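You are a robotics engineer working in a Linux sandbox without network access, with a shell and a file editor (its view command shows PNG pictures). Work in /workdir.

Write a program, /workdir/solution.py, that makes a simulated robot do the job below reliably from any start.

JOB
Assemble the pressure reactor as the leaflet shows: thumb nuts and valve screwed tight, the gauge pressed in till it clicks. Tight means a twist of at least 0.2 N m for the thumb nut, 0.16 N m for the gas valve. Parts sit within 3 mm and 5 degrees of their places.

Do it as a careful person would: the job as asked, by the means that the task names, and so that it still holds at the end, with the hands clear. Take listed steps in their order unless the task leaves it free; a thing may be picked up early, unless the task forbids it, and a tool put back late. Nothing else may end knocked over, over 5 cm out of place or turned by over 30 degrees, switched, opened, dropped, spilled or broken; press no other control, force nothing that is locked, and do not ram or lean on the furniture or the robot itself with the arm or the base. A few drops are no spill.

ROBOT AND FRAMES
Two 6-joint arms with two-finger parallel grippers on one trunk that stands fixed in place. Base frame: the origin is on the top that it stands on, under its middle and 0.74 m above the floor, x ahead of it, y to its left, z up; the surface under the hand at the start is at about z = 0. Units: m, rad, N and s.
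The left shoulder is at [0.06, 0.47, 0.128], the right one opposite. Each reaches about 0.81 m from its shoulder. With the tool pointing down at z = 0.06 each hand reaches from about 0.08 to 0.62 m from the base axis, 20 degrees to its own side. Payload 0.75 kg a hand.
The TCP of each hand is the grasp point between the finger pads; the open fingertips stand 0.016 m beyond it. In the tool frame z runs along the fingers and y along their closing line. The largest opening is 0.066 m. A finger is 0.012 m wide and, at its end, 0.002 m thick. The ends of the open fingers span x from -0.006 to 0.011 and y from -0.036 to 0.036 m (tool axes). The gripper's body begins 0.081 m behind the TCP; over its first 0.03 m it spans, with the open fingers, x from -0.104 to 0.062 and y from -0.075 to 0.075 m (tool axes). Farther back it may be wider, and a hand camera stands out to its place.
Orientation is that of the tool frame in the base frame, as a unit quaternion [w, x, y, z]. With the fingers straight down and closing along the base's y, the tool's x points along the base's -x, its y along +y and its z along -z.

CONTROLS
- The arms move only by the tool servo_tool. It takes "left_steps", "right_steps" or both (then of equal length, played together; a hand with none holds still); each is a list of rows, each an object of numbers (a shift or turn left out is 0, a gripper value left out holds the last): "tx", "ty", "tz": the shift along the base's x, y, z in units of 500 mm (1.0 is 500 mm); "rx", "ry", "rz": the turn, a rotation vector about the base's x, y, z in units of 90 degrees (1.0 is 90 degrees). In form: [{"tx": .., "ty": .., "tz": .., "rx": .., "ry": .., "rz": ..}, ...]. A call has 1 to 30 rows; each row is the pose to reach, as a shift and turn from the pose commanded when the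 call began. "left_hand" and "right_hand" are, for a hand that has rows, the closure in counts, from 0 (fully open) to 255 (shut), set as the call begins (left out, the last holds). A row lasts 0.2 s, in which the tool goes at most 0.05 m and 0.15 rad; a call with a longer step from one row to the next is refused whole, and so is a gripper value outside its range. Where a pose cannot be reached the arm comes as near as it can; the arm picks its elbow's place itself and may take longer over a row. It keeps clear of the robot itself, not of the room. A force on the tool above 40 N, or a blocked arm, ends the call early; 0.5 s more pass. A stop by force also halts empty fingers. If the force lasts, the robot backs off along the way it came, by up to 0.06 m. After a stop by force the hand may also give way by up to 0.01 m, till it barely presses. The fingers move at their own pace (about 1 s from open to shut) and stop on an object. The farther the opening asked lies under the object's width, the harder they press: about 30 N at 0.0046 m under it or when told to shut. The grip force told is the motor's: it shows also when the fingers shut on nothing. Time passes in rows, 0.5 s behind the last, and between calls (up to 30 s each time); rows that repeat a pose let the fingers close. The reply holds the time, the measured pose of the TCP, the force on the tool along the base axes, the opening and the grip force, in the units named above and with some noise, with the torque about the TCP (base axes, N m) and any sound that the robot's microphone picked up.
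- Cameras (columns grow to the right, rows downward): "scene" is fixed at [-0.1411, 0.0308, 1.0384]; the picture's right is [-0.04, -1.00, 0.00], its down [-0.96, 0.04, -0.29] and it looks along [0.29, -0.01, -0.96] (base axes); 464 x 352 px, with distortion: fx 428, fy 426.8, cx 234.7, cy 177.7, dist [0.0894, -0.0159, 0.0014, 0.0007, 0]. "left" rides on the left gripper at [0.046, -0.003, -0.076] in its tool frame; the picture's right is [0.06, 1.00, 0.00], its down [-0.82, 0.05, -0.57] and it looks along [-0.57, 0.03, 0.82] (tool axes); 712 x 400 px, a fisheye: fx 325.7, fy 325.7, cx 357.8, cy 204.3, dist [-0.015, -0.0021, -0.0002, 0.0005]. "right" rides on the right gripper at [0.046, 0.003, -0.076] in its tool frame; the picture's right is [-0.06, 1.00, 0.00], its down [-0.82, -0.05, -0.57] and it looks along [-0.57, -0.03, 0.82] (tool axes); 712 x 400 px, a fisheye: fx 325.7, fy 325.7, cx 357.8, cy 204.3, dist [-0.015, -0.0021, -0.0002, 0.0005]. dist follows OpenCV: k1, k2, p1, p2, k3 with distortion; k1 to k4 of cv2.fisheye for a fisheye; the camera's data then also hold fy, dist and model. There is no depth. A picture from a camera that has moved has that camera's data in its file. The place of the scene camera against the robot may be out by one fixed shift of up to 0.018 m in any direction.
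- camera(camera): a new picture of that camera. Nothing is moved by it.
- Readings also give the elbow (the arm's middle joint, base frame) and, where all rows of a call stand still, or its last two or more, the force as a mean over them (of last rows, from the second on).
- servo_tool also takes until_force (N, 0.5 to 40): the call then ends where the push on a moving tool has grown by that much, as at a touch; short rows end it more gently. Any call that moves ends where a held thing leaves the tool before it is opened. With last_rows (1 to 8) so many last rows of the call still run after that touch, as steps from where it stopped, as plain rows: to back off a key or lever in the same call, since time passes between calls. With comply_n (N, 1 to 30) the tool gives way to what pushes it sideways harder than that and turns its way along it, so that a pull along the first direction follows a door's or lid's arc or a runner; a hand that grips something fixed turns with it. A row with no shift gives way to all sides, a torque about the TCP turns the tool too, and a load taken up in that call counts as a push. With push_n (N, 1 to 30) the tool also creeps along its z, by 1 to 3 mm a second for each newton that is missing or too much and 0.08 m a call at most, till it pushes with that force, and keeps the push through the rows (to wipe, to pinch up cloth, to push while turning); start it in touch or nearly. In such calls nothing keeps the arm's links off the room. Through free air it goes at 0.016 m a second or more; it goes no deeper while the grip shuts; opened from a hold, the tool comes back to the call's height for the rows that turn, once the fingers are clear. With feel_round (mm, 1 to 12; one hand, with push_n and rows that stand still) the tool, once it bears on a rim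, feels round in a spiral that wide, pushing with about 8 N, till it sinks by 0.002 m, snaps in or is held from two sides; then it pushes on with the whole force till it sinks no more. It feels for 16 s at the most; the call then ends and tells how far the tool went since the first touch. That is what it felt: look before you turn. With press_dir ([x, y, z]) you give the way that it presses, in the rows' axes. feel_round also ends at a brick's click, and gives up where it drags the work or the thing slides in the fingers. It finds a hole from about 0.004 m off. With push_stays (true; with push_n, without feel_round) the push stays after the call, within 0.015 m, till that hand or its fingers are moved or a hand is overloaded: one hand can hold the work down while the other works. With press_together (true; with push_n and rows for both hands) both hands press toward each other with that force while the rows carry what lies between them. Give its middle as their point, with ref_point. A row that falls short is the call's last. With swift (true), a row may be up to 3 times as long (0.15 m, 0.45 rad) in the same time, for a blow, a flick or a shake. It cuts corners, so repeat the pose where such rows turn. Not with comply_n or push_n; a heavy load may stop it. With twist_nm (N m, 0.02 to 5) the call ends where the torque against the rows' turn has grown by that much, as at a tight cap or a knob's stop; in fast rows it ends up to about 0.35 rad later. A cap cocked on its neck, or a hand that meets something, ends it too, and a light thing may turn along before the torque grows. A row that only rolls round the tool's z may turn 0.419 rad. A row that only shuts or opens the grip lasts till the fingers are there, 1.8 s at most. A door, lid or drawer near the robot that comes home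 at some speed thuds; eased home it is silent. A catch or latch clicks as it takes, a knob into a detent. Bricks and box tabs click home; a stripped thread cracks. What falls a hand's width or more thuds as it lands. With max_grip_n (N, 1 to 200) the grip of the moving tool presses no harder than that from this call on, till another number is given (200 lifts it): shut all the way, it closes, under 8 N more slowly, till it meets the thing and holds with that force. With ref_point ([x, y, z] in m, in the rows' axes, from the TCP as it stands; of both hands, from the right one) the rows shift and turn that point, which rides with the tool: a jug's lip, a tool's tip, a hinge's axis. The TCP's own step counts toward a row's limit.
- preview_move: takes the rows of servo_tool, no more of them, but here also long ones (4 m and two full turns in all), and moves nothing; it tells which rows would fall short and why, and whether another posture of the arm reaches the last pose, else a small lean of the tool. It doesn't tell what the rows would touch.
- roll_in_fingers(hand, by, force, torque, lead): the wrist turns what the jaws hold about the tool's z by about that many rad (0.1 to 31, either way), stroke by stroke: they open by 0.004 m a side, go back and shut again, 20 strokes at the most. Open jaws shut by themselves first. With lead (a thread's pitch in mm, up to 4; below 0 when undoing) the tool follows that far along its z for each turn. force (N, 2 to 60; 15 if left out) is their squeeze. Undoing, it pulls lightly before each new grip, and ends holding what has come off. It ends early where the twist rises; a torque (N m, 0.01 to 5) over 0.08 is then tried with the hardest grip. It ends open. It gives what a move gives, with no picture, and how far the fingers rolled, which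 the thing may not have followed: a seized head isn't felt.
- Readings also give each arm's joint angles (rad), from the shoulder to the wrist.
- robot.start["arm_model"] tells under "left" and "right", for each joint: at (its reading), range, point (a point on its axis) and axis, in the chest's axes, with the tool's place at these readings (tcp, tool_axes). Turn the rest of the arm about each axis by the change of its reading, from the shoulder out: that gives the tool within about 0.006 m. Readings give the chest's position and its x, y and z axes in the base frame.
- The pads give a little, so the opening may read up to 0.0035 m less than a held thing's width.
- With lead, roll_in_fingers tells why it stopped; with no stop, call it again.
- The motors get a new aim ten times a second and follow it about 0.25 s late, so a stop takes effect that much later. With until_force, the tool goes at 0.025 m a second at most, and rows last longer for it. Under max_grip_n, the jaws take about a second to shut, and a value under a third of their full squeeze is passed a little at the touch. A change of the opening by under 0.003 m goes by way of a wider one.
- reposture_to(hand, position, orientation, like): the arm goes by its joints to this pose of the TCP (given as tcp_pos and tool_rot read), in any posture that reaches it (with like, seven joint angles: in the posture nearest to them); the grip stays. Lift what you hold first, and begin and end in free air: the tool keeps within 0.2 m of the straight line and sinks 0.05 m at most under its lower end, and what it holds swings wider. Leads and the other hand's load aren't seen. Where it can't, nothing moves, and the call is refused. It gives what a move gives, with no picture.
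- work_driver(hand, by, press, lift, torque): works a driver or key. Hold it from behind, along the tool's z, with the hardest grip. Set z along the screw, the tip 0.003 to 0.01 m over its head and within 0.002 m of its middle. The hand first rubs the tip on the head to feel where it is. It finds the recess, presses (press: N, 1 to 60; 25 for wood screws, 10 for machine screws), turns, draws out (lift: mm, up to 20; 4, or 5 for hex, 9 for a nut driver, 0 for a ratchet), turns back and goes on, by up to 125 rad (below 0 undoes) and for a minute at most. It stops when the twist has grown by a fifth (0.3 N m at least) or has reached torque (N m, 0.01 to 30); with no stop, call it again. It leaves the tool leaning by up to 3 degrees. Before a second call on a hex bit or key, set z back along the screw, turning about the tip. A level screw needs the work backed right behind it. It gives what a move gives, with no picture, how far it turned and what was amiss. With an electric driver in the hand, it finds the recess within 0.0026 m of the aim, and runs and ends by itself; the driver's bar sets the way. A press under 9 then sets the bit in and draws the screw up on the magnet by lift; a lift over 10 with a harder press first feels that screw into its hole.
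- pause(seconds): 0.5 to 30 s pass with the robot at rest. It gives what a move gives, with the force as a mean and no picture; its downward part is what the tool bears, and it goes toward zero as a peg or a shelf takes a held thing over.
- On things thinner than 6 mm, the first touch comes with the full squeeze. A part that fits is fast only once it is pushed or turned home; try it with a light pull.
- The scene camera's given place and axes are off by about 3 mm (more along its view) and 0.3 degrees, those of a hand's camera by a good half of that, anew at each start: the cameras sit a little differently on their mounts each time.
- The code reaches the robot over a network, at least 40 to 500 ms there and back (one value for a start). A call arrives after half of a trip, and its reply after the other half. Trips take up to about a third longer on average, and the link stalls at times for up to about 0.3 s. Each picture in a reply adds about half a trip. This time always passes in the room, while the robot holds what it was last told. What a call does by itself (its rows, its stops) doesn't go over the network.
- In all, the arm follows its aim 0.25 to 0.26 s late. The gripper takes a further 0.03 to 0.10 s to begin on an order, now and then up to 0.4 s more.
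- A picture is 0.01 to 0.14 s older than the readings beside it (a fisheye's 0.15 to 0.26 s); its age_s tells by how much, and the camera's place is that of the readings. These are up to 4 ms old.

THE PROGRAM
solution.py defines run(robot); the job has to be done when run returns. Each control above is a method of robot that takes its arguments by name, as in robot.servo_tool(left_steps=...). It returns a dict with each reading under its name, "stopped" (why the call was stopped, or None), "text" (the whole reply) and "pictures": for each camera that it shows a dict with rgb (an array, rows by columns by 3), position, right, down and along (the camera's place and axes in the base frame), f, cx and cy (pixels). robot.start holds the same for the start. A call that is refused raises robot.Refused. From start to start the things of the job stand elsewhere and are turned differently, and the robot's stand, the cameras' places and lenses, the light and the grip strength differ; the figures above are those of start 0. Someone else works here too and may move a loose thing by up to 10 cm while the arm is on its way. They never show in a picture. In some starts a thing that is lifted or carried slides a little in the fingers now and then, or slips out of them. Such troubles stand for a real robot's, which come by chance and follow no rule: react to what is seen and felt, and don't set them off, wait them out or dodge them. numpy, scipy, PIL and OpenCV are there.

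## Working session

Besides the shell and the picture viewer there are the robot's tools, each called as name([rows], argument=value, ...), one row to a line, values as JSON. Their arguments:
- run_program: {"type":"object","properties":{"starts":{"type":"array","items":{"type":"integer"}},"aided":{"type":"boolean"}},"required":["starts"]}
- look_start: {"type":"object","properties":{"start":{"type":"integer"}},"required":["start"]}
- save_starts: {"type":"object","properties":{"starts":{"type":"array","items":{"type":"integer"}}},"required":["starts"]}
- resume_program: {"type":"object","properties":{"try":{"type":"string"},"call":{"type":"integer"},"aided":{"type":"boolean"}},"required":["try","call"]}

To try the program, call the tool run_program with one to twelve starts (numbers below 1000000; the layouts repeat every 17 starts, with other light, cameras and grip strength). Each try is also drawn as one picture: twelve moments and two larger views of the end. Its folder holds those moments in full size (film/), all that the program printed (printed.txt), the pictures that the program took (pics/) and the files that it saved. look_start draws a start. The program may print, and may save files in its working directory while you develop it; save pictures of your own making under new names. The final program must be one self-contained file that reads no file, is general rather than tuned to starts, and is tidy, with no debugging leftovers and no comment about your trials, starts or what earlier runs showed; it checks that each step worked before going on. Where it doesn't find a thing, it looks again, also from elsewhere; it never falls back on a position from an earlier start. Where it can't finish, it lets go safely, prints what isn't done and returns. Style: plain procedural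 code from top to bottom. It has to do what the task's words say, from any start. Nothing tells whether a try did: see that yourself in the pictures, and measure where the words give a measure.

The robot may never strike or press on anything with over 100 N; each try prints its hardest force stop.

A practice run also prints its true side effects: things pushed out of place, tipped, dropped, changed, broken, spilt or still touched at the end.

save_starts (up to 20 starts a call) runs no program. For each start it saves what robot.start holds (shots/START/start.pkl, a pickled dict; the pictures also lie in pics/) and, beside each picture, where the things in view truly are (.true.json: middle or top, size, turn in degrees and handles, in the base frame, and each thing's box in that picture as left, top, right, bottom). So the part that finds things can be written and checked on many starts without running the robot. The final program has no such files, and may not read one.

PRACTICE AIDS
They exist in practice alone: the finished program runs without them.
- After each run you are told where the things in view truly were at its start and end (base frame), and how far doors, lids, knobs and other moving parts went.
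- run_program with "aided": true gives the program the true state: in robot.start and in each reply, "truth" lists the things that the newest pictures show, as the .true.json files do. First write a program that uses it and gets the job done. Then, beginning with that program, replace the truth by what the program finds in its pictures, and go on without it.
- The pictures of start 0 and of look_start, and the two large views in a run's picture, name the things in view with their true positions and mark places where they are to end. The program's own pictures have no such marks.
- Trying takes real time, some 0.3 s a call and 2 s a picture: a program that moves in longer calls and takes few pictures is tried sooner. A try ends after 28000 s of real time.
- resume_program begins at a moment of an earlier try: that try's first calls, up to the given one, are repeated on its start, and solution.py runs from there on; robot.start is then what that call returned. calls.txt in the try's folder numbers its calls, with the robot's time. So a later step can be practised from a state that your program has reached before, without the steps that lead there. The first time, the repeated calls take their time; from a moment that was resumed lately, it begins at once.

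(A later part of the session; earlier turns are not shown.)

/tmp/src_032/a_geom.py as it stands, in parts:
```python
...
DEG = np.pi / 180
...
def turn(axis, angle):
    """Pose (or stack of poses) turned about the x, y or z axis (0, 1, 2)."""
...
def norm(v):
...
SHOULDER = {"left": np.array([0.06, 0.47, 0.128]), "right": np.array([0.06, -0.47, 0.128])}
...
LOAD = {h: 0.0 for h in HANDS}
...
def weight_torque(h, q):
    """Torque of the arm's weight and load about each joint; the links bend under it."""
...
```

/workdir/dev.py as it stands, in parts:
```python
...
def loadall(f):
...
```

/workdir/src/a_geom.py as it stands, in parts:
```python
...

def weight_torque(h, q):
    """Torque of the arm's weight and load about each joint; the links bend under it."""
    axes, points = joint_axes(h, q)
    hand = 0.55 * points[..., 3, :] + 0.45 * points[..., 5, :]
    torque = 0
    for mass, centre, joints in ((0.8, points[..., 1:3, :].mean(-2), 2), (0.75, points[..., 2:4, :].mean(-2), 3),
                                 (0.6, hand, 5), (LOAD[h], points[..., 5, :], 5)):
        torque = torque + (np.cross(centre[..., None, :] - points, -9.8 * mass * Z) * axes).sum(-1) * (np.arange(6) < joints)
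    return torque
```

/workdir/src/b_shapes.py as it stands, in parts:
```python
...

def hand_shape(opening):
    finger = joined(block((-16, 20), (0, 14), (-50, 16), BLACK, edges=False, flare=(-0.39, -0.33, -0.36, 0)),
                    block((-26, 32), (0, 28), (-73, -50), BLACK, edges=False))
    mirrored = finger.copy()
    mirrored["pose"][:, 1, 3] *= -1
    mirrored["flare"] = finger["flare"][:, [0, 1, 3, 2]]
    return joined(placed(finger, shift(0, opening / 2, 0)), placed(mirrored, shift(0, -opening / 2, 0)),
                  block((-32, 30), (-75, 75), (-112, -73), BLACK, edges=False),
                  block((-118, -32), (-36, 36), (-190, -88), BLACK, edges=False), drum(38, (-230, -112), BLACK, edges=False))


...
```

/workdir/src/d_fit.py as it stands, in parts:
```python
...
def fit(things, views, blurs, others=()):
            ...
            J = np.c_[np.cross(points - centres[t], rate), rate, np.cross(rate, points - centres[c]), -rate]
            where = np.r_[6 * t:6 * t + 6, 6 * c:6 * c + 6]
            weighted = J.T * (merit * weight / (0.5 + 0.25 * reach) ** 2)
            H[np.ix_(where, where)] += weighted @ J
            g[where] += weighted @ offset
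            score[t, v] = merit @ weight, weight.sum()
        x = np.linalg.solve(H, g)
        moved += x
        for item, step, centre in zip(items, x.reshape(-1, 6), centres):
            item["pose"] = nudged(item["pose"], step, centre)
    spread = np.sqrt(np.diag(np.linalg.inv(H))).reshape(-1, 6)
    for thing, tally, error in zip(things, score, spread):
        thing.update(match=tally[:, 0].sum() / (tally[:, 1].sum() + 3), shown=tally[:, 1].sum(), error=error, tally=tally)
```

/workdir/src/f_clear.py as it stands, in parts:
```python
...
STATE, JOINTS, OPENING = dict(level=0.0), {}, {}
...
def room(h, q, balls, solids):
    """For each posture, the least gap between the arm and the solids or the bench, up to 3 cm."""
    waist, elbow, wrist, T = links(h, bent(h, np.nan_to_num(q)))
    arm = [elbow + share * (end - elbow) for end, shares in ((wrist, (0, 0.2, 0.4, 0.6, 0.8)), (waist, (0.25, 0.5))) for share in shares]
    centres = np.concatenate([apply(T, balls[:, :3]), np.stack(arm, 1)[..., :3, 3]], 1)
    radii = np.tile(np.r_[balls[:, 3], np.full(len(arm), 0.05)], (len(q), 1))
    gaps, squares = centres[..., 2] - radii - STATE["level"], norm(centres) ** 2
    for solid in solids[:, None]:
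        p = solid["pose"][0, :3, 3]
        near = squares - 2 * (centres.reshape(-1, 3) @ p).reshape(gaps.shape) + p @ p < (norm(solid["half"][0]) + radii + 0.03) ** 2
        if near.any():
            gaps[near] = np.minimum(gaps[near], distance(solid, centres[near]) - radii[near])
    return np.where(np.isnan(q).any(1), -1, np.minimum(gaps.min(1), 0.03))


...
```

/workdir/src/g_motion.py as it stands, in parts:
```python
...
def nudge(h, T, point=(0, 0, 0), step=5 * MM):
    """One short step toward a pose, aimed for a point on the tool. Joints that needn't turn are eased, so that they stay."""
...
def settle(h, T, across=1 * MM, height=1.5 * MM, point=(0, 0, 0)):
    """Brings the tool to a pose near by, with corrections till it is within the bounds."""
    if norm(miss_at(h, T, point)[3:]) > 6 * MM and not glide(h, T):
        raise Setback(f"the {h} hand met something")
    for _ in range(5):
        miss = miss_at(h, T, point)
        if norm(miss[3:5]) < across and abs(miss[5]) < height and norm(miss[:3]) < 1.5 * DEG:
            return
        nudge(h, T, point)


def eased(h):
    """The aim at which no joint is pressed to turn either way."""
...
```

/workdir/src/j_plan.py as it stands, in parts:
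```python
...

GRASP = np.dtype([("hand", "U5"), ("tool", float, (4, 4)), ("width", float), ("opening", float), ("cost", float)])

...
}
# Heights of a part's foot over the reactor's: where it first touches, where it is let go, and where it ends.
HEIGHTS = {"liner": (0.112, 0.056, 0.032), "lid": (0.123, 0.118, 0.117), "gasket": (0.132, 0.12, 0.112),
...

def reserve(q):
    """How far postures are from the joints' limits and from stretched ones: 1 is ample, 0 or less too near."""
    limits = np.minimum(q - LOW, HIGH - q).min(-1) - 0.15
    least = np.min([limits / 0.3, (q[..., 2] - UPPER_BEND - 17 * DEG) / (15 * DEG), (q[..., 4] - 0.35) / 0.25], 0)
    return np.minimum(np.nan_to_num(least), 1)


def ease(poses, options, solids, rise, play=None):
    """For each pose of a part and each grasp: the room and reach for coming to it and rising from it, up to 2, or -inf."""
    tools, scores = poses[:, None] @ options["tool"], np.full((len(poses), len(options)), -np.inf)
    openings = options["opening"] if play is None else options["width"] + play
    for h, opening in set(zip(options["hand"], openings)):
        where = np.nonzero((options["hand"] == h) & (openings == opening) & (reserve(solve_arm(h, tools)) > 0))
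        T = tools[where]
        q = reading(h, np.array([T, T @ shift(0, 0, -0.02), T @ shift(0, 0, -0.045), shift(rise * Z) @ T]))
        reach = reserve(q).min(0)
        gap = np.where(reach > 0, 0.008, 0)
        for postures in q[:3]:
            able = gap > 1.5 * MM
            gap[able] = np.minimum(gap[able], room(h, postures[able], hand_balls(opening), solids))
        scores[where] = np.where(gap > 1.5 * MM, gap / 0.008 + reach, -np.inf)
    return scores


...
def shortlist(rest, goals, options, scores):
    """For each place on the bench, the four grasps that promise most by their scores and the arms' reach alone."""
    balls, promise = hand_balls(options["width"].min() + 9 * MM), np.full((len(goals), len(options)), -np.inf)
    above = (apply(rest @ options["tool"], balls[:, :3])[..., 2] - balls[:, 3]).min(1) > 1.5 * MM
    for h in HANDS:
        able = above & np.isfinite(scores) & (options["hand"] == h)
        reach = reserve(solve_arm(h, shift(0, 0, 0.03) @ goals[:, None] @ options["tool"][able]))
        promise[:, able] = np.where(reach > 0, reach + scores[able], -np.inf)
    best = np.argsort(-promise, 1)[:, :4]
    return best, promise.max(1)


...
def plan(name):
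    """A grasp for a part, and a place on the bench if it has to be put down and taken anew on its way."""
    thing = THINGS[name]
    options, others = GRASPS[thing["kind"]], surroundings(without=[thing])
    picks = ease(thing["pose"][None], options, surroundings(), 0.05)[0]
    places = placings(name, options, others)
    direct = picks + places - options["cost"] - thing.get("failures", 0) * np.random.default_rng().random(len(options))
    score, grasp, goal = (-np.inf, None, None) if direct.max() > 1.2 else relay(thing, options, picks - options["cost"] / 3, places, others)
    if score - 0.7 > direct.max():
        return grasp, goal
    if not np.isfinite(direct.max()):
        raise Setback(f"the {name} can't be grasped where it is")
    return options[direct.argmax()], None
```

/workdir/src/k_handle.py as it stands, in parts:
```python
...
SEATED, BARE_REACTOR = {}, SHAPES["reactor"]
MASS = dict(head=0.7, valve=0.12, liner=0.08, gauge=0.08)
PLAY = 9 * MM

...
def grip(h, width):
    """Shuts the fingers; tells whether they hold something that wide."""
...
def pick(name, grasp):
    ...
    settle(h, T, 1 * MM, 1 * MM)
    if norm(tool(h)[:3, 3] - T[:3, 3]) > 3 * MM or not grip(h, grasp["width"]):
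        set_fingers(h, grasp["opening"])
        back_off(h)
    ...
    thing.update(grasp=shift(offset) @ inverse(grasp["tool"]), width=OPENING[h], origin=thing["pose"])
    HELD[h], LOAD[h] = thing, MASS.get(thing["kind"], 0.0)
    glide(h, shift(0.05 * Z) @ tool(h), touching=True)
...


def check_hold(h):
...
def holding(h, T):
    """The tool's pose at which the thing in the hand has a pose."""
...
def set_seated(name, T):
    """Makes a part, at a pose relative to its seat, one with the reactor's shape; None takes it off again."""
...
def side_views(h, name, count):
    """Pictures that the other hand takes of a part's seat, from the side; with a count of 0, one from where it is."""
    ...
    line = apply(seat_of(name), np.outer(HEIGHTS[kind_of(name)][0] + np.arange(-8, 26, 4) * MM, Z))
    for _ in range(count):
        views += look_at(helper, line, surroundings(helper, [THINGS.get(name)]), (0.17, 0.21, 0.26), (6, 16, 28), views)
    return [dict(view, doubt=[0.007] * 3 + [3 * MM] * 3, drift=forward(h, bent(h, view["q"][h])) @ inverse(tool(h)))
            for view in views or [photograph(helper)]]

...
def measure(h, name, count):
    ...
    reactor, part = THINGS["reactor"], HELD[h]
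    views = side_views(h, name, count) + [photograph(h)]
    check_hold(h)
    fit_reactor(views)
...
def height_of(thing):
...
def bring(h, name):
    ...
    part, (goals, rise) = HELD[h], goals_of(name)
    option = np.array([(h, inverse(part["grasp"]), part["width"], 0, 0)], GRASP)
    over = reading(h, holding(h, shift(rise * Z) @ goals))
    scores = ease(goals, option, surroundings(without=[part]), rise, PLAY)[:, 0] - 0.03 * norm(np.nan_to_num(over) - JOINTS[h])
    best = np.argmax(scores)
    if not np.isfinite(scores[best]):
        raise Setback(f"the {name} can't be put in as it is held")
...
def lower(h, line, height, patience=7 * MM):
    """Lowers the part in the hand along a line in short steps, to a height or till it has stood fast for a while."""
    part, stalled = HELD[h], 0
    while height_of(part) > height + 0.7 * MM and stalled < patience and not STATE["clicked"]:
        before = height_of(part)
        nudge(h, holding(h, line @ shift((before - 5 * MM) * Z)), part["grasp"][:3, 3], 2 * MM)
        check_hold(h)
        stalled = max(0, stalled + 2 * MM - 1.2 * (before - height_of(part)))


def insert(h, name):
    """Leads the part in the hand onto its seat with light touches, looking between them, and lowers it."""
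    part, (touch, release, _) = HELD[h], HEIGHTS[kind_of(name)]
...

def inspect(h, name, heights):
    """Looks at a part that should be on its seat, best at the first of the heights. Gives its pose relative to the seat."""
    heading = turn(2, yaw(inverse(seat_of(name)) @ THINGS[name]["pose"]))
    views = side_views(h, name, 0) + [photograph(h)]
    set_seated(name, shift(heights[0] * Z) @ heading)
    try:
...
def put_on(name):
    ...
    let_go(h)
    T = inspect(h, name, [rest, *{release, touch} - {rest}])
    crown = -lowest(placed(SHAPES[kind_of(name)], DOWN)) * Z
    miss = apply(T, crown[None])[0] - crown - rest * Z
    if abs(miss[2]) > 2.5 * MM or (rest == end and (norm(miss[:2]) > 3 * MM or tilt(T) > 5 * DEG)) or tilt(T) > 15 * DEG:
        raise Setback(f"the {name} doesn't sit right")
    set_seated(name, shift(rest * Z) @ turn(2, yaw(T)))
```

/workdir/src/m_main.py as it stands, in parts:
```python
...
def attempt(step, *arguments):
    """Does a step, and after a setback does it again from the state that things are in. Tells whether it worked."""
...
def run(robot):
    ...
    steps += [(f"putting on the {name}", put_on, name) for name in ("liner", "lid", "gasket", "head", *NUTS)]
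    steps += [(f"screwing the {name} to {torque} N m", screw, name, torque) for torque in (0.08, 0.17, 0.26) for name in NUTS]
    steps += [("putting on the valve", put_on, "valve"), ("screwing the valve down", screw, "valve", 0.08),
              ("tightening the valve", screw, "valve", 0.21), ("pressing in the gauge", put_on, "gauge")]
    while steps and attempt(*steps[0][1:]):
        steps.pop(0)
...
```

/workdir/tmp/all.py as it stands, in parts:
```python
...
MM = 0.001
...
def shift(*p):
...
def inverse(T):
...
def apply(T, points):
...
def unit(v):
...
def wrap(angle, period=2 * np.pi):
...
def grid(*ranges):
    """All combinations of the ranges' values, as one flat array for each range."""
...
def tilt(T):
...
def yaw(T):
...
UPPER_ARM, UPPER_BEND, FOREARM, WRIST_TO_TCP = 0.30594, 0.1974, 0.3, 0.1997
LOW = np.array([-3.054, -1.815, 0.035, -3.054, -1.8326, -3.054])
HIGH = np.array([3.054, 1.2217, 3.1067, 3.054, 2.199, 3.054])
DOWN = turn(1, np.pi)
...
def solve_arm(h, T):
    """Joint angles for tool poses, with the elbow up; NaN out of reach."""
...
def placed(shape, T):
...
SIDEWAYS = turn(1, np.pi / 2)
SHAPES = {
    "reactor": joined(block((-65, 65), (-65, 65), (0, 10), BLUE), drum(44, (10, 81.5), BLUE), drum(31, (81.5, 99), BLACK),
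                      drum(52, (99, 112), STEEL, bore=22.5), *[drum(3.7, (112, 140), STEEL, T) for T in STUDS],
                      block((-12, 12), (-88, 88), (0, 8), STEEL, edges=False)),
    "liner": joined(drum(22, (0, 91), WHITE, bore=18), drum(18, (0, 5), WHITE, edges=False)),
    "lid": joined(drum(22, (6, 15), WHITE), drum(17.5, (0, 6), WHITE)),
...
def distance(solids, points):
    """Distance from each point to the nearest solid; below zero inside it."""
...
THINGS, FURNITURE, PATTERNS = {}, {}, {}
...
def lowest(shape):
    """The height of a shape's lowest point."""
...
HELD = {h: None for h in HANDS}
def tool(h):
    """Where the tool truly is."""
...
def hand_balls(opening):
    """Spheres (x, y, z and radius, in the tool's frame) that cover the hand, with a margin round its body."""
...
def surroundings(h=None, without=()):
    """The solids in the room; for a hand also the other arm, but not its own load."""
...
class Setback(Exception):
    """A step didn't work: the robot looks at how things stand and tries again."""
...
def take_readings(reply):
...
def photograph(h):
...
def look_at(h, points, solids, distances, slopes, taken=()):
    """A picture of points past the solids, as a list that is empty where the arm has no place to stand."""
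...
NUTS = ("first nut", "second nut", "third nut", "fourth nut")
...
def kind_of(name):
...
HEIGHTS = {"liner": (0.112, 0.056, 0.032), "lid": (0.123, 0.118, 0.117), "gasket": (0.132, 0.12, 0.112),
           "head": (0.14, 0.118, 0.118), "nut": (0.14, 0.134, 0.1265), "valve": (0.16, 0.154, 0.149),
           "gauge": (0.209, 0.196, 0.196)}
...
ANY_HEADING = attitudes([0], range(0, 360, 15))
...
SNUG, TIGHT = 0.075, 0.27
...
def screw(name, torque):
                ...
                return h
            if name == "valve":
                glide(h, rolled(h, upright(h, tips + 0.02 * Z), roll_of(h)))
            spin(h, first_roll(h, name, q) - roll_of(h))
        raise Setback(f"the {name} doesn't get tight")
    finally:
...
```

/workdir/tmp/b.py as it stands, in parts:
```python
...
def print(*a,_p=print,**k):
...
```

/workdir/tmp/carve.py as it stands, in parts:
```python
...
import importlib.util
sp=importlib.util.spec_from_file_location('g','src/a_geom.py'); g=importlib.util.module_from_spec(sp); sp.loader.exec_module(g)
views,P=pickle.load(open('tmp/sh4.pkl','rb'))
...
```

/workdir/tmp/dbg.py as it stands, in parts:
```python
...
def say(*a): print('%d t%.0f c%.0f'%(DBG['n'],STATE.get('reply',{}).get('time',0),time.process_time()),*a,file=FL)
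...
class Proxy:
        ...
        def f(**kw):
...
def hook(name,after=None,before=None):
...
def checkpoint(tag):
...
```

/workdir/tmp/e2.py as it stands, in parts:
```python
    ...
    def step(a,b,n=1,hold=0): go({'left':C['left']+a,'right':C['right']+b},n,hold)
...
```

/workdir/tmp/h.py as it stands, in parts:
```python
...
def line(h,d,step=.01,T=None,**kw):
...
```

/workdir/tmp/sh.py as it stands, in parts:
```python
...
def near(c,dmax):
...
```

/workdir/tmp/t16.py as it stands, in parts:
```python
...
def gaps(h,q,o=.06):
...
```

```bash
cd /workdir && cat tmp/dbg.py tmp/b.py mk.sh dev.py tmp/t5.py
```

```text
# ---- development hooks (not part of the final program)
import pickle,time,traceback,copy,os
np.set_printoptions(linewidth=220,suppress=True,precision=2)
FL=open('log.txt','w',buffering=1); PK=open('views.pkl','wb'); DBG=dict(n=0,v=0,truth=None,depth=0); FT=open('fits.pkl','wb'); CK=open('ck.pkl','wb')
def say(*a): print('%d t%.0f c%.0f'%(DBG['n'],STATE.get('reply',{}).get('time',0),time.process_time()),*a,file=FL)
def mm(v): return (np.asarray(v)*1e3).round(1)
def sound(r): return [l[:200] for l in r['text'].split('\n') if not l.startswith(('left_','right_','chest','time','left joints','right joints','stops so far'))]
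class Proxy:
    def __init__(s,r): s.r=r; s.Refused=r.Refused; s.start=r.start
    def __getattr__(s,k):
        def f(**kw):
            r=getattr(s.r,k)(**kw); DBG['n']+=1; DBG['truth']=r.get('truth')
            if k not in('camera',) and sound(r): say('TEXT',k,sound(r))
            return r
        return f
def hook(name,after=None,before=None):
    f=globals()[name]
    def g(*a,**k):
        if before: before(*a,**k)
        try: r=f(*a,**k)
        except Setback as e:
            if not getattr(e,'said',0): say('SETBACK in',name,e); e.said=1
            raise
        if after: after(r,*a,**k)
        return r
    globals()[name]=g
def _ph(v,h):
    v['truth']=DBG['truth']; v['n']=DBG['v']; v['call']=DBG['n']; DBG['v']+=1
    pickle.dump(dict(v,rgb=cv2.imencode('.png',v['rgb'])[1]),PK); PK.flush()
hook('photograph',_ph)
def strip(t): return {k:v for k,v in t.items() if k in('kind','pose','doubt','match','shown','error','tally')}
def _f0(things,views,blurs,others=()):
    DBG['f0']=[strip(t) for t in things],[(v['n'],v['pose'],v.get('doubt')) for v in views]
def _f1(r,things,views,blurs,others=()):
    if DBG.get('finding'): return
    pickle.dump(dict(call=DBG['n'],t0=DBG['f0'][0],v0=DBG['f0'][1],t1=[strip(t) for t in things],v1=[v['pose'] for v in views],blurs=blurs,others=[strip(t) for t in others],seated=dict(SEATED),cal=(LENS,MOUNT,ERRORS,GAIN,LOAD)),FT); FT.flush(); DBG['k']=DBG.get('k',-1)+1
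    say('  fit#%d'%DBG['k'],[v['n'] for v in views],*['%s m%.2f n%d d%s r%s e%s'%(t['kind'],t['match'],t['shown'],mm(middle(t)-middle(u)),(rotvec(t['pose']@inverse(u['pose']))/DEG).round(1),mm(t['error'][3:])) for t,u in zip(things,DBG['f0'][0])])
hook('fit',_f1,_f0)
hook('find',lambda r,k,*a:(DBG.update(finding=0),say('find',k,r and (mm(middle(r)),round(tilt(r['pose'])/DEG),round(float(r['match']),2)))),lambda *a:DBG.update(finding=1))
hook('plan',lambda r,n:say('PLAN',n,r[0]['hand'],'w',mm(r[0]['width']),'open',mm(r[0]['opening']),'slant',round(tilt(r[0]['tool']@DOWN)/DEG),'at',mm(middle(THINGS[n])),'relay',None if r[1] is None else (mm(r[1][:3,3]),round(tilt(r[1])/DEG))))
def rel(h):
    t=HELD[h]
    if not t: return ''
    n=[k for k,v in THINGS.items() if v is t][0]; T=inverse(seat_of(n))@t['pose']
    return 'seat %s tilt %.1f'%(mm(T[:3,3]),tilt(T)/DEG) if norm(T[:2,3])<.03 else ''
def _gl(r,h,T,*a,**k):
    if not DBG['depth']: say('  glide',h,mm(difference(tool(h),T)[3:]),rel(h),STATE['reply'][h+'_contact_force'],mm(OPENING[h]),'' if r else 'CUT')
hook('glide',_gl)
def _se(r,h,T,across=0,height=0,point=(0,0,0)):
    n=DBG['n']-DBG['depth']; DBG['depth']=0; e=-miss_at(h,T,point); say('  settle',h,n,mm(e[3:]),(e[:3]/DEG).round(1),rel(h),STATE['reply'][h+'_contact_force'])
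hook('settle',_se,lambda *a,**k:DBG.update(depth=DBG['n']))
hook('grip',lambda r,h,w:say('  grip',h,mm(OPENING[h]),mm(w),STATE['reply'][h+'_grip_force'],r))
hook('travel',lambda r,h,g,**k:say('  travel',h,mm(tool(h)[:3,3]),mm(difference(forward(h,JOINTS[h]),forward(h,g))[3:])) if THINGS else 0)
hook('measure',lambda r,h,n,c:say('MEASURE',n,rel(h)))
hook('inspect',lambda T,h,n,*a,**k:say('INSPECT',n,mm(T[:3,3]),'tilt %.1f yaw %.1f'%(tilt(T)/DEG,yaw(T)/DEG)))
for _n in('pick','insert','put_down','search','put_on'): hook(_n,None,lambda *a,_n=_n:say(_n.upper(),*[x for x in a if isinstance(x,str)]))
KEEP='THINGS FURNITURE SEATED LENS MOUNT ERRORS GAIN LOAD HELD COMMAND REACHED BIAS WAY IN_STEP TURNED'.split()
def checkpoint(tag):
    pickle.dump(dict(tag=tag,n=DBG['n'],level=STATE['level'],anchor=STATE['reactor'],shape=SHAPES['reactor'],**{k:globals()[k] for k in KEEP+[k for k in('PROGRESS',) if k in globals()]}),CK); CK.flush(); say('CHECKPOINT',tag)
def loadall(f):
    o=[]; f=open(f,'rb')
    while True:
        try: o.append(pickle.load(f))
        except EOFError: return o
def restore(run,n):
    c=[c for c in loadall('/workdir/runs/%s/ck.pkl'%run) if c['n']==n][-1]
    for k in [k for k in KEEP if k in c]: globals()[k].clear(); globals()[k].update(c[k])
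    STATE['reactor']=c.get('anchor',THINGS['reactor']['pose'])
    STATE['level']=c['level']; SHAPES['reactor']=c['shape']; DBG['n']=n
MV=open('mov.pkl','wb')
def _s0(h,aims,**k): DBG['s0']=(JOINTS[h],COMMAND[h],BIAS[h],h in IN_STEP)
def _s1(r,h,aims,**k):
    R=STATE['reply']; pickle.dump(dict(n=DBG['n'],h=h,q0=DBG['s0'][0],c0=DBG['s0'][1],bias=DBG['s0'][2],instep=DBG['s0'][3],aims=np.array(aims),q=JOINTS[h],ok=r,load=LOAD[h],opt=k,force=R[h+'_contact_force'],torque=R[h+'_wrist_torque'],t=R['time'],touching=DBG.get('touching')),MV); MV.flush()
hook('send',_s1,_s0)
hook('drive',None,lambda h,p,touching=False,**k:DBG.update(touching=touching))

def true_of(n):
    w={'nut':'thumb nut','valve':'gas valve','gauge':'pressure gauge','head':'reactor head','lid':'liner lid','liner':'white liner','gasket':'red gasket'}[kind_of(n)]
    T=[t for t in DBG['truth'] or [] if t['name']==w]
    if not T: return ''
    t=min(T,key=lambda t:norm(np.array(t['centre'][:2])-seat_of(n)[:2,3])); return 'TRUE %s %s yaw %s tilt %s z %s'%(n,t['centre'],t['yaw'],t['tilt'],t['foot_top_z'])
def _sp(r,h,a,drop=0,**k):
    n=DBG.get('name'); say('  spin %.2f felt %.3f lag %.2f turned %.1f'%(a,twist_felt(h),SIGN[h]*(COMMAND[h]-JOINTS[h])[5]/DEG,TURNED[n]),mm((inverse(seat_of(n))@tool(h)@shift(0,0,.016))[:3,3]),STATE['reply'][h+'_contact_force'],mm(OPENING[h]),true_of(n),true_of('head')[-28:])
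hook('spin',_sp)
hook('screw',None,lambda n,t:(DBG.update(name=n),say('SCREW',n,t)))
def _nu(r,h,T,*a,**k):
    if not DBG['depth']: say('    nudge',rel(h),STATE['reply'][h+'_contact_force'],HELD[h] and true_of([k for k,v in THINGS.items() if v is HELD[h]][0]))
hook('nudge',_nu)
_run=run
def print(*a,_p=print,**k):
    if k: return _p(*a,**k)
    say('PRINT',*a); DBG['depth']=0
hook('attempt',lambda r,s,*a:(say('STEP',s.__name__,a,r),'reactor' in STATE and checkpoint((s.__name__,*a))))
def run(robot):
    try: _run(Proxy(robot))
    except Exception: say(traceback.format_exc())
cat src/*.py tmp/dbg.py tmp/b.py > solution.py
# dev loader: all src files in one namespace + log conversion
import glob,pickle,time,sys,json,mont
exec(compile(''.join(open(f).read() for f in sorted(glob.glob('/workdir/src/*.py'))),'/workdir/tmp/all.py','exec'))
open('/workdir/tmp/all.py','w').write(''.join(open(f).read() for f in sorted(glob.glob('/workdir/src/*.py'))))
np.set_printoptions(linewidth=200,suppress=True,precision=2)
def readq_(r,h):
    q=np.delete(np.array(r[h+'_joint angles']),2); w,x,y,z=r[h+'_tool_rot']
    T=pose(Rotation.from_quat([x,y,z,w]).as_matrix(),r[h+'_tcp_pos'])
    W=np.r_[[1/.0006]*3,[1/.0001]*3]; F=forward(h,q); J=jacobian(h,q,F[:3,3])
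    return q+np.linalg.lstsq(np.vstack([J*W[:,None],np.eye(6)/.0003]),np.r_[difference(T,F)*W,np.zeros(6)],rcond=None)[0]
def given(p):
    u,_,v=np.linalg.svd(np.c_[p['right'],p['down'],p['along']]); return pose(u@v,p['position'])
def oldviews(run):
    V=[]; r=pickle.load(open('/workdir/shots/%d/start.pkl'%int(run.split('start')[1]),'rb'))
    for h in HANDS: MOUNT[h]=inverse(forward(h,readq_(r,h)))@given(r['pictures'][h])
    for e in pickle.load(open('/workdir/runs/%s/log.pkl'%run,'rb')):
        h=e['h']; p=e['pic']; q={s:readq_(e['r'],s) for s in HANDS}
        LENS[h]=dict({k:p[k] for k in('f','fy','cx','cy','dist')},size=p['rgb'].shape[1::-1])
        MOUNT.setdefault(h,inverse(forward(h,q[h]))@given(p))
        F=forward(h,q[h]); W=np.r_[[1/.0002]*3,[1/.00006]*3]; q[h]=q[h]+np.linalg.lstsq(np.vstack([jacobian(h,q[h],F[:3,3])*W[:,None],np.eye(6)/.003]),np.r_[difference(given(p)@inverse(MOUNT[h]),F)*W,np.zeros(6)],rcond=None)[0]
        V.append(dict(hand=h,rgb=p['rgb'],q=q,opening={s:e['r'][s+'_opening'] for s in HANDS},pose=camera_pose(h,q[h]),truth=e.get('truth'),tag=e.get('tag'),given=given(p)))
    return V
def reset():
    MOUNT.clear()
    for h in HANDS: ERRORS[h]=np.zeros(15)
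def crop(v,c,rad,S=None,size=400,others=None,cam=None):
    cam=v['pose'] if cam is None else cam; h=v['hand']; c=np.array(c); u=project(h,cam,c); r=rad/norm(c-cam[:3,3])*325; z=size/(2*r)
    M=np.array([[-z,0,size/2+z*u[0]],[0,-z,size/2+z*u[1]]]); im=cv2.warpAffine(np.ascontiguousarray(v['rgb'][:,:,::-1]),M,(size,size),flags=cv2.INTER_CUBIC)
    if S is not None and len(S):
        P,_=outline(S,cam[:3,3],.008); d=P-cam[:3,3]; A=S if others is None else joined(S,others); ok=cast(A,cam[:3,3],unit(d))[0]>norm(d)-.0005
        for x,y in project(h,cam,P[ok])*-z+M[:,2]:
            if 0<=x<size-1 and 0<=y<size-1: im[int(y):int(y)+2,int(x):int(x)+2]=(255,0,255)
    return im
def show(ims,cols): mont.mont(ims,'/workdir/tmp/m.png',cols,1)
NAME={'white liner':'liner','liner lid':'lid','red gasket':'gasket','reactor head':'head','thumb nut':'nut','gas valve':'valve','pressure gauge':'gauge','parts board':'board'}
REACT={0:(.235,-.06),6:(.235,-.06),14:(.235,-.06),1:(.285,-.01),5:(.285,-.01),8:(.285,-.01),9:(.285,-.01),2:(.285,.09),4:(.285,.09),3:(.335,-.06),13:(.335,-.06),7:(.285,-.06),10:(.285,-.06),11:(.235,.04),12:(.235,-.01),16:(.235,-.01),15:(.335,-.01)}
CENTRE=dict(liner=[0,0,.0455],lid=[0,0,.0075],gasket=[0,0,.003],head=[0,0,.021],nut=[0,0,.0155],valve=[.008,0,.03],gauge=[0,0,.0375],board=[0,0,.012],reactor=[0,0,0])
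def centre(t): return apply(t['pose'],np.array([CENTRE[t['kind']]]))[0]
def truthlist(V):
    seen={}
    for v in V:
        for t in v['truth'] or []:
            if t['name'] in NAME: seen[(t['name'],tuple(np.round(t['centre'],2)))]=t
    o=[]
    for t in seen.values():
        if all(t['name']!=u['name'] or norm(np.array(t['centre'])-u['centre'])>.01 for u in o): o.append(t)
    return o
def truththings(V,s):
    o=[body('reactor',shift(*REACT[s%17],0))]; o[0]['true']=np.r_[REACT[s%17],0]
    for t in truthlist(V):
        k=NAME[t['name']]
        if t['tilt']>5: continue
        R=turn(2,(t['yaw']+dict(board=90,gauge=-90).get(k,0))*DEG); c=np.array(t['centre'])
        if k=='board': c[2]=.012
        o.append(body(k,shift(c)@R@shift(-np.array(CENTRE[k])))); o[-1]['true']=c
    return o
def scan(s):
    f=sorted(glob.glob('/workdir/runs/*_start%d/scan.pkl'%s))[-1]; V,L,M=pickle.load(open(f,'rb')); LENS.update(L); MOUNT.update(M)
    for h in HANDS: ERRORS[h]=np.zeros(15); GAIN[h]=np.ones(3); HELD[h]=None; LOAD[h]=0
    THINGS.clear(); FURNITURE.clear(); JOINTS.update(V[-1]['q']); OPENING.update(V[-1]['opening'])
    for v in V: align(v)
    return V
import os
SCANS=list(range(102,120))+[122]
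def cal(s):
    V=scan(s); f='/workdir/tmp/c_%d.pkl'%s
    if os.path.exists(f):
        E,G=pickle.load(open(f,'rb')); ERRORS.update(E); GAIN.update(G)
        for v in V: align(v)
    else:
        calibrate(V); balance(V); pickle.dump((ERRORS,GAIN),open(f,'wb'))
    return V
def loadall(f):
    o=[]; f=open('/workdir/runs/'+f,'rb')
    while True:
        try: o.append(pickle.load(f))
        except (EOFError,pickle.UnpicklingError): return o
def runviews(run):
    V=loadall(run+'/views.pkl'); return {v['n']:v for v in V}
def decoded(v):
    return dict(v,rgb=cv2.imdecode(v['rgb'],1)) if v['rgb'].ndim<3 else dict(v)
def setup_fit(f,V):
    for a,b in zip((LENS,MOUNT,ERRORS,GAIN,LOAD),f['cal']): a.update(b)
    SEATED.clear(); SEATED.update(f['seated']); SHAPES['reactor']=joined(BARE_REACTOR,*[placed(SHAPES[kind_of(n)],SEATS[n]@T) for n,T in SEATED.items()])
    return [dict(decoded(V[n]),pose=T,doubt=d) for n,T,d in f['v0']]
def state(run,k=-1):
    c=loadall(run+'/ck.pkl'); c=c[k] if isinstance(k,int) else [x for x in c if k in str(x['tag'])][-1]
    for key in 'THINGS FURNITURE SEATED LENS MOUNT ERRORS GAIN LOAD HELD COMMAND REACHED BIAS WAY TURNED'.split(): globals()[key].clear(); globals()[key].update(c[key])
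    STATE.update(reactor=c['anchor'],level=c['level']); SHAPES['reactor']=c['shape']; JOINTS.update(c['REACHED']); OPENING.update(left=.066,right=.066); return c
import sys; sys.path.insert(0,'/workdir')
from dev import *
BARE=SHAPES['reactor']
for s in map(int,sys.argv[1:]):
    V=cal(s); a,b,STATE['level']=pickle.load(open('/workdir/tmp/w_%d.pkl'%s,'rb')); THINGS.update(a); FURNITURE.update(b); SHAPES['reactor']=BARE; t0=time.process_time(); o=[]
    for n in ('liner','lid','gasket','head',*NUTS,'valve','gauge'):
        t=THINGS.get(n); k=kind_of(n)
        if t is not None:
            for it in range(4):
                tl='[%d]'%(tilt(t['pose'])/DEG) if tilt(t['pose'])>.2 else ''; t1=time.process_time()
                try: g,goal=plan(n)
                except Setback as e: o.append('**'+str(e)); break
                o.append('%s%s %s%d/%d'%(k[:3],tl,g['hand'][0],g['width']*1e3,tilt(g['tool']@DOWN)/DEG)+('' if goal is None else ' RELAY %s lean %d %d cpu %.0f'%((goal[:2,3]*1e3).round(),tilt(t['pose']@g['tool']@DOWN)/DEG,tilt(goal@g['tool']@DOWN)/DEG,time.process_time()-t1)))
                if goal is None: break
                t['pose']=goal
            del THINGS[n]
        SHAPES['reactor']=joined(SHAPES['reactor'],placed(SHAPES[k],inverse(THINGS['reactor']['pose'])@seat_of(n)@shift(0,0,HEIGHTS[k][2] if k!='nut' else .134)))
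    print(s,s%17,' | '.join(o),'cpu %.0f'%(time.process_time()-t0),flush=True)
```

```bash
cd /workdir && cp -r src src_bak_$(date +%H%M) && python - <<'EOF'
import re
def sub(f,a,b,n=1):
    s=open('src/'+f).read(); assert s.count(a)>=1,(f,a); assert n==0 or s.count(a)==n,(f,a,s.count(a)); open('src/'+f,'w').write(s.replace(a,b))
# weight with a given load
sub('a_geom.py','def weight_torque(h, q):','def weight_torque(h, q, load=None):')
sub('a_geom.py','(LOAD[h], points[..., 5, :], 5)','(LOAD[h] if load is None else load, points[..., 5, :], 5)')
# spin of round things
sub('d_fit.py','''        for item, step, centre in zip(items, x.reshape(-1, 6), centres):
''','''        for item, step, centre in zip(items, x.reshape(-1, 6), centres):
            if item.get("kind") in ROUND_KINDS:
                step[:3] -= item["pose"][:3, 2] * (item["pose"][:3, 2] @ step[:3])
''')
sub('b_shapes.py','''

def hand_shape(''','''ROUND_KINDS = ("liner", "lid", "gasket", "nut")
MASS = dict(head=0.7, valve=0.12, liner=0.08, gauge=0.08)


def hand_shape(''')
sub('k_handle.py','MASS = dict(head=0.7, valve=0.12, liner=0.08, gauge=0.08)\n','')
# own upper arm
sub('f_clear.py','''    """For each posture, the least gap between the arm and the solids or the bench, up to 3 cm."""''','''    """For each posture, the least gap between the arm and the solids, the bench or itself, up to 3 cm."""''')
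sub('f_clear.py','''    for solid in solids[:, None]:
        p = solid["pose"][0, :3, 3]
''','''    upper_arm = (waist @ turn(1, np.nan_to_num(q[:, 1])))[:, None, :3, 2]
    hand = centres[:, :len(balls)] - SHOULDER[h]
    hand -= upper_arm * np.clip((hand * upper_arm).sum(-1, keepdims=True), 0, 0.33)
    gaps[:, 0] = np.minimum(gaps[:, 0], 4 * (norm(hand) - balls[:, 3] - 0.056).min(1))
    for solid in solids[:, None]:
        p = solid["pose"][0, :3, 3]
''')
sub('g_motion.py','''        if norm(miss[3:5]) < across and abs(miss[5]) < height and norm(miss[:3]) < 1.5 * DEG:
            return
        nudge(h, T, point)
''','''        if norm(miss[3:5]) < across and abs(miss[5]) < height and norm(miss[:3]) < 1.5 * DEG:
            return
        nudge(h, T, point)
        if norm(np.array(STATE["reply"][h + "_contact_force"])) > 20:
            return
''')
EOF
cat tmp/t16.py; cat tmp/t15.py; python - <<'EOF'
import sys; sys.path.insert(0,'/workdir')
from dev import *
# distribution of force norms in free-air nudges
for run in ['036_start127','036_start128','036_start130','036_start126']:
    M=loadall(run+'/mov.pkl'); f=np.array([norm(np.array(m['force'])) for m in M]); ld=np.array([m['load'] for m in M])
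    print(run,len(f),np.percentile(f[ld<.5],[50,90,99,100]),np.percentile(f[ld>.5],[50,90,99,100]) if (ld>.5).any() else '')
EOF
```

```text
import sys; sys.path.insert(0,'/workdir')
from dev import *
def gaps(h,q,o=.06):
    B=hand_balls(o); A=arm_shape(h,q); P=apply(forward(h,q),B[:,:3])
    g=[distance(A[k:k+1],P)-B[:,3] for k in (0,2)]
    return [(round(x.min()*1e3),(B[x.argmin(),:3]*1e3).round().tolist()) for x in g]
for q in ([.97,-.39,2.55,.17,1.18,.71],[.98,-.37,2.57,.18,1.14,.72],[1,-.27,2.66,.21,.96,.7],[1.23,-.39,2.56,.19,1.16,.83],[1.24,-.35,2.61,.21,1.05,.82],[1.26,-.28,2.66,.23,.94,.81]): print(q,gaps('left',np.array(q)))
R=[]
for d in sorted(glob.glob('/workdir/runs/03*/mov.pkl')):
    run=d.split('/')[-2]
    for m in loadall(run+'/mov.pkl'):
        if m['ok']:
            q=m['aims'][-1]
            if q[2]>2.1 or q[4]>1.7:
                g=gaps(m['h'],q); R.append((min(g[0][0],g[1][0]),run,m['n'],m['h'],q.round(2).tolist(),g))
R.sort(key=lambda r:r[0])
for r in R[:12]: print(r)
import sys; sys.path.insert(0,'/workdir')
from dev import *
for run in sys.argv[1:]:
    print(run)
    for m in loadall(run+'/mov.pkl'):
        if m['load']>.5:
            h=m['h']; LOAD[h]=m['load']; t=weight_torque(h,m['q']); lag=(m['q']-m['aims'][-1])[1]/DEG
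            if abs(t[1])>9.8 and lag>3.3 and m['n']<260: print(m['n'],'T %.2f lag %.2f dq %.2f'%(t[1],lag,(m['q']-m['q0'])[1]/DEG),m['q'].round(2),m['force'],end='\n')
036_start127 721 [ 3.7   8.14 16.1  21.06] [ 6.62 10.49 12.46 12.48]
036_start128 758 [ 3.67  8.14 11.88 19.78] [ 7.76 10.57 11.36 11.43]
036_start130 772 [ 3.4   7.81 14.28 37.98] [ 5.24  8.86 10.28 10.47]
036_start126 72 [3.56 7.12 8.22 8.96] 
```

```bash
cd /workdir && python - <<'EOF'
def sub(f,a,b,n=1):
    s=open('src/'+f).read(); assert s.count(a)>=1,(f,a); assert n==0 or s.count(a)==n,(f,a,s.count(a)); open('src/'+f,'w').write(s.replace(a,b))
s=open('src/j_plan.py').read()
a=s.index('GRASP = np.dtype'); b=s.index('# Heights of a part')
s=s[:a]+'''GRASP = np.dtype([("hand", "U5"), ("tool", float, (4, 4)), ("width", float), ("opening", float), ("cost", float), ("load", float)])
# Where parts can be held: a frame whose z is the feature's axis, its width and how far the fingertips go past its
# middle (in mm), a cost, and the azimuths of its flats if it isn't round.
HOLDS = {
    "liner": [(shift(0, 0, 0.077), 44, 11, 0, None)], "lid": [(shift(0, 0, 0.011), 44, 4, 0, None)],
    "gasket": [(shift(0, 0, 0.003), 58, 6, 0, None)], "head": [(shift(0, 0, 0.0175), 52, 5, 0, None)],
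    "nut": [(shift(0, 0, 0.025), 25.2, 7, 0, None), (shift(0, 0, 0.009), 16, 5, 0.5, None)],
    "valve": [(shift(0, 0, 0.033), 25.2, 8, 0, (0, 180)), (shift(0, 0, 0.052), 18, 5, 0.3, None)],
    "gauge": [(shift(0, 0, 0.05), 21.6, 8, 0, (90, 270)), (shift(0, 0, 0.05) @ SIDEWAYS, 49.6, 6, 0.3, None)],
}


def grasps(kind, fineness=1):
    """Grasps for a kind of part. Each comes with the fingers well open, and at a higher cost narrow and shallow."""
    found = []
    for frame, width, depth, cost, flats in HOLDS[kind]:
        pitch, azimuth = grid(np.arange(-168, 181, 12 / fineness), flats or np.arange(0, 360, 15 / fineness))
        fingers = hand_balls(width * MM)
        for play, reach, extra in ((8, depth, 0), (4.5, 0.6 * depth, 0.3)):
            tools = frame @ turn(2, np.array(azimuth) * DEG) @ turn(1, pitch * DEG) @ DOWN @ shift(0, 0, (reach - 16) * MM)
            tools = tools[(distance(SHAPES[kind], apply(tools, fingers[:, :3])) - fingers[:, 3]).min(1) > -1.2 * MM]
            found += [(h, T, width * MM, min(width + 2 * play, 66) * MM, cost + extra + 1.2 * slant, MASS.get(kind, 0))
                      for h in HANDS for T, slant in zip(tools, tilt(tools @ DOWN))]
    return np.array(found, GRASP)


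GRASPS = {kind: grasps(kind) for kind in HOLDS}
'''+s[b:]
open('src/j_plan.py','w').write(s)
sub('j_plan.py','''def reserve(q):
    """How far postures are from the joints' limits and from stretched ones: 1 is ample, 0 or less too near."""
    limits = np.minimum(q - LOW, HIGH - q).min(-1) - 0.15
    least = np.min([limits / 0.3, (q[..., 2] - UPPER_BEND - 17 * DEG) / (15 * DEG), (q[..., 4] - 0.35) / 0.25], 0)
    return''','''def reserve(q, load=0):
    """How far postures are from the joints' limits, from stretched ones and from all that the shoulder can lift:
    1 is ample, 0 or less too near."""
    limits = np.minimum(q - LOW, HIGH - q).min(-1) - 0.15
    least = np.min([limits / 0.3, (q[..., 2] - UPPER_BEND - 17 * DEG) / (15 * DEG), (q[..., 4] - 0.35) / 0.25], 0)
    if load > 0.3:
        able = least > 0
        least[able] = np.minimum(least[able], (10.5 - np.abs(weight_torque("right", q[able], load)[:, 1])) / 0.6)
    return''')
sub('j_plan.py','''        reach = reserve(q).min(0)
''','''        reach = reserve(q, options["load"][0]).min(0)
''')
sub('j_plan.py','''reach = reserve(solve_arm(h, shift(0, 0, 0.03) @ goals[:, None] @ options["tool"][able]))''','''reach = reserve(solve_arm(h, shift(0, 0, 0.03) @ goals[:, None] @ options["tool"][able]), options["load"][0])''')
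sub('j_plan.py','''    picks = ease(thing["pose"][None], options, surroundings(), 0.05)[0]
''','''    picks = ease(thing["pose"][None], options, surroundings(), 0.05)[0]
    if picks.max() < 1.2:
        finer = grasps(thing["kind"], 3)
        scores = ease(thing["pose"][None], finer, surroundings(), 0.05)[0]
        best = np.argsort(-scores)[:60]
        options, picks = np.r_[options, finer[best]], np.r_[picks, scores[best]]
''')
sub('k_handle.py','part["width"], 0, 0)], GRASP)','part["width"], 0, 0, LOAD[h])], GRASP)')
sub('k_handle.py','HELD[h], LOAD[h] = thing, MASS.get(thing["kind"], 0.0)','HELD[h], LOAD[h] = thing, grasp["load"]')
EOF
ls tmp/w_*.pkl; (python tmp/t5.py 102 103 104 105 106 107 108 109 110 > tmp/o1.txt &  python tmp/t5.py 111 112 113 114 115 116 117 118 119 122 > tmp/o2.txt; wait; cat tmp/o1.txt tmp/o2.txt)
```

```text
tmp/w_102.pkl
tmp/w_103.pkl
tmp/w_104.pkl
tmp/w_105.pkl
tmp/w_106.pkl
tmp/w_107.pkl
tmp/w_108.pkl
tmp/w_109.pkl
tmp/w_110.pkl
tmp/w_111.pkl
tmp/w_112.pkl
tmp/w_113.pkl
tmp/w_114.pkl
tmp/w_115.pkl
tmp/w_116.pkl
tmp/w_117.pkl
tmp/w_118.pkl
tmp/w_119.pkl
tmp/w_122.pkl
102 0 lin l44/24 | lid l44/35 | gas l58/11 | hea l52/24 | nut r25/0 | nut l25/24 | nut r25/0 | nut r25/0 | val r25/0 | gau[62] r21/48 RELAY [ 77. -19.] lean 42 16 cpu 4 | gau[65] l21/36 cpu 18
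103 1 lin l44/11 | lid l44/0 | gas l58/0 | hea l52/11 | nut r25/11 | nut r25/11 | nut r25/0 | nut r25/11 | val r25/11 | gau r21/24 cpu 12
104 2 lin l44/0 | lid l44/0 | gas l58/0 | hea l52/0 | nut l25/11 | nut l25/11 | nut r25/24 | nut l25/11 | val r25/24 | gau l49/34 cpu 12
105 3 lin l44/36 | lid l44/24 | gas l58/24 | hea l52/0 RELAY [140. -20.] lean 0 0 cpu 3 | hea r52/0 | nut r25/11 | nut r25/0 | nut r25/0 | nut r25/0 | val[56] r25/11 | gau r21/11 cpu 14
106 4 lin l44/0 | lid l44/0 | gas l58/0 | hea l52/0 | nut r25/36 | nut l25/0 | nut l25/11 | nut l25/11 | val l18/24 | gau l21/11 cpu 11
107 5 lin l44/11 | lid l44/0 | gas l58/0 | hea l52/11 | nut r25/11 | nut r25/11 | nut r25/0 | nut r25/11 | val r18/24 | gau r49/16 cpu 10
108 6 lin l44/24 | lid r44/11 | gas l58/11 | hea l52/24 | nut r25/0 | nut[178] l16/144 RELAY [224. 306.] lean 35 55 cpu 10 | nut[90] l25/47 | nut r25/0 | nut r25/0 | val r18/11 | gau r21/11 cpu 21
109 7 lin l44/24 | lid l44/11 | gas r58/11 | hea l52/35 | nut r25/11 | nut r25/0 | nut r25/0 | nut r25/0 | val r25/0 | gau r21/11 cpu 10
110 8 lin l44/11 | lid l44/11 | gas l58/11 | hea l52/11 | nut l25/11 | nut r25/0 | nut[73] r25/48 | nut r25/11 | val r25/11 | gau r21/24 cpu 11
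111 9 lin l44/11 | lid l44/11 | gas l58/11 | hea l52/11 | nut r25/11 | nut r25/0 | nut r25/0 | nut[88] r25/59 | val[89] r18/48 | gau r21/24 cpu 13
112 10 lin r44/11 | lid l44/24 | gas l58/24 | hea l52/35 | nut r25/11 | nut r25/0 | nut r25/35 | nut l25/35 | val r25/11 | gau r21/11 cpu 12
113 11 lin l44/0 | lid l44/11 | gas l58/0 | hea l52/0 | nut r25/24 | nut[73] r25/47 | nut[89] r25/48 | nut r25/11 | val r25/11 | gau l49/18 cpu 11
114 12 lin l44/11 | lid l44/0 | gas l58/0 | hea l52/0 | nut r25/11 | nut r25/0 | nut r25/0 | nut r25/24 | val r25/11 | gau[108] l49/89 RELAY [395. 145.] lean 22 0 cpu 2 | gau[90] l49/58 cpu 15
115 13 lin l44/36 | lid l44/24 | gas l58/24 | hea l52/35 | nut l25/35 | nut l25/35 | nut r25/0 | nut l25/24 | val r25/11 | gau r49/34 cpu 11
116 14 lin l44/24 | lid l44/11 | gas l58/11 | hea l52/24 | nut r25/0 | nut r25/0 | nut r25/0 | nut r25/0 | val r25/11 | gau[125] r21/84 cpu 11
117 15 lin l44/24 | lid l44/11 | gas l58/11 | hea l52/24 | nut r25/24 | nut r25/0 | nut r25/11 | nut[88] r25/72 | val r25/11 | gau[88] l49/78 RELAY [  95. -123.] lean 11 11 cpu 3 | gau[90] l49/41 RELAY [  95. -123.] lean 48 48 cpu 2 | gau[90] l49/41 RELAY [  95. -123.] lean 48 48 cpu 2 | gau[90] l49/41 RELAY [  95. -123.] lean 48 48 cpu 2 cpu 17
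118 16 lin l44/11 | lid l44/11 | gas l58/0 | hea l52/0 | nut r25/11 | nut l25/11 | nut r25/0 | nut r25/11 | val r18/11 | gau[87] r49/54 cpu 11
119 0 lin l44/24 | lid l44/35 | gas l58/11 | hea l52/24 | nut r25/0 | nut r25/0 | nut r25/0 | nut l25/24 | val r25/0 | gau[64] r21/36 cpu 9
122 3 lin l44/36 | lid l44/24 | gas l58/24 | hea l52/0 RELAY [140. -20.] lean 0 0 cpu 2 | hea r52/0 | nut r25/11 | nut r25/0 | nut r25/0 | nut r25/0 | val[54] r25/11 | gau r21/11 cpu 12
```

```bash
cd /workdir && python - <<'EOF'
def sub(f,a,b,n=1):
    s=open('src/'+f).read(); assert s.count(a)>=1,(f,a); assert n==0 or s.count(a)==n,(f,a,s.count(a)); open('src/'+f,'w').write(s.replace(a,b))
sub('k_handle.py','''    if norm(tool(h)[:3, 3] - T[:3, 3]) > 3 * MM or not grip(h, grasp["width"]):
''','''    miss = (inverse(tool(h)) @ T)[:3, 3]
    if norm(miss[:2]) > 3 * MM or abs(miss[2]) > 4 * MM or not grip(h, grasp["width"]):
''')
sub('k_handle.py','''    part, stalled = HELD[h], 0
    while height_of(part) > height + 0.7 * MM and stalled < patience and not STATE["clicked"]:
        before = height_of(part)
        nudge(h, holding(h, line @ shift((before - 5 * MM) * Z)), part["grasp"][:3, 3], 2 * MM)
        check_hold(h)
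        stalled = max(0, stalled + 2 * MM - 1.2 * (before - height_of(part)))
''','''    part, stalled = HELD[h], 0
    for _ in range(30):
        before = height_of(part)
        if before < height + 0.7 * MM or stalled > patience or STATE["clicked"]:
            return
        nudge(h, holding(h, line @ shift((before - 5 * MM) * Z)), part["grasp"][:3, 3], 2 * MM)
        check_hold(h)
        if before < HEIGHTS[part["kind"]][0] + 4 * MM:
            stalled = max(0, stalled + 2 * MM - 1.2 * (before - height_of(part)))
''')
sub('k_handle.py','''    for _ in range(count):
        views += look_at(helper, line, surroundings(helper, [THINGS.get(name)]), (0.17, 0.21, 0.26), (6, 16, 28), views)
''','''    for shunned in (tool(h)[:3, 1], unit(np.cross(tool(h)[:3, 1], Z)))[:count]:
        taken = [*views, dict(pose=shift(line[0] + shunned))]
        views += look_at(helper, line, surroundings(helper, [THINGS.get(name)]), (0.17, 0.21, 0.26), (6, 16, 28), taken)
''')
sub('k_handle.py','''    best = np.argmax(scores)
''','''    if name == "valve":
        scores -= 0.4 * np.abs(wrap(yaw(ANY_HEADING) + 82 * DEG))
    best = np.argmax(scores)
''')
sub('k_handle.py','def inspect(h, name, heights):','def inspect(h, name, heights, count=0):')
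sub('k_handle.py','    views = side_views(h, name, 0) + [photograph(h)]\n    set_seated','    views = side_views(h, name, count) + [photograph(h)]\n    set_seated')
sub('k_handle.py','''    T = inspect(h, name, [rest, *{release, touch} - {rest}])
    crown = -lowest(placed(SHAPES[kind_of(name)], DOWN)) * Z
    miss = apply(T, crown[None])[0] - crown - rest * Z
    if abs(miss[2]) > 2.5 * MM or (rest == end and (norm(miss[:2]) > 3 * MM or tilt(T) > 5 * DEG)) or tilt(T) > 15 * DEG:
        raise Setback(f"the {name} doesn't sit right")
    set_seated(name, shift(rest * Z) @ turn(2, yaw(T)))
''','''    crown = -lowest(placed(SHAPES[kind_of(name)], DOWN)) * Z
    for count in (0, 2):
        T = inspect(h, name, [rest, *{release, touch} - {rest}], count)
        miss = apply(T, crown[None])[0] - crown - rest * Z
        square = norm(miss[:2]) < 3 * MM and tilt(T) < (15 if name == "liner" else 5) * DEG
        if abs(miss[2]) < 2.5 * MM and (square or (rest != end and tilt(T) < 15 * DEG)):
            return set_seated(name, shift(rest * Z) @ turn(2, yaw(T)))
    raise Setback(f"the {name} doesn't sit right")
''')
sub('m_main.py','''    steps += [(f"screwing the {name} to {torque} N m", screw, name, torque) for torque in (0.08, 0.17, 0.26) for name in NUTS]
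    steps += [("putting on the valve", put_on, "valve"), ("screwing the valve down", screw, "valve", 0.08),
              ("tightening the valve", screw, "valve", 0.21), ("pressing in the gauge", put_on, "gauge")]
''','''    steps += [(f"screwing down the {name}", screw_down, name, SNUG) for name in NUTS]
    steps += [("tightening the nuts", tighten_nuts), ("putting on the valve", put_on, "valve"),
              ("tightening the valve", screw_down, "valve", TIGHT), ("pressing in the gauge", put_on, "gauge")]
''')
EOF
cat > tmp/g.py <<'EOF'
def print(*a,_p=print,**k):
    if k: return _p(*a,**k)
    say('PRINT',*a); DBG['depth']=0
hook('attempt',lambda r,s,*a:(say('STEP',s.__name__,a,r),'reactor' in STATE and checkpoint((s.__name__,*a))))
def _run(robot):
    STATE["robot"] = robot
    take_readings(robot.start)
    for st in [(get_ready,),(put_on,'gasket'),(put_on,'head'),(put_on,'valve'),(screw_down,'valve',TIGHT),(put_on,'gauge')]:
        if not attempt(*st): break
    attempt(clear_hands)
def run(robot):
    try: _run(Proxy(robot))
    except Exception: say(traceback.format_exc())
EOF
ls start0/pics; ls tmp/*.png | head -30
```

```text
000_left.json
000_left.png
000_right.json
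000_right.png
000_scene.json
000_scene.png
tmp/m.png
tmp/m111.png
tmp/m112.png
tmp/m116.png
tmp/sc0.png
tmp/sc1.png
tmp/sc2.png
tmp/sc3.png
tmp/sc4.png
```

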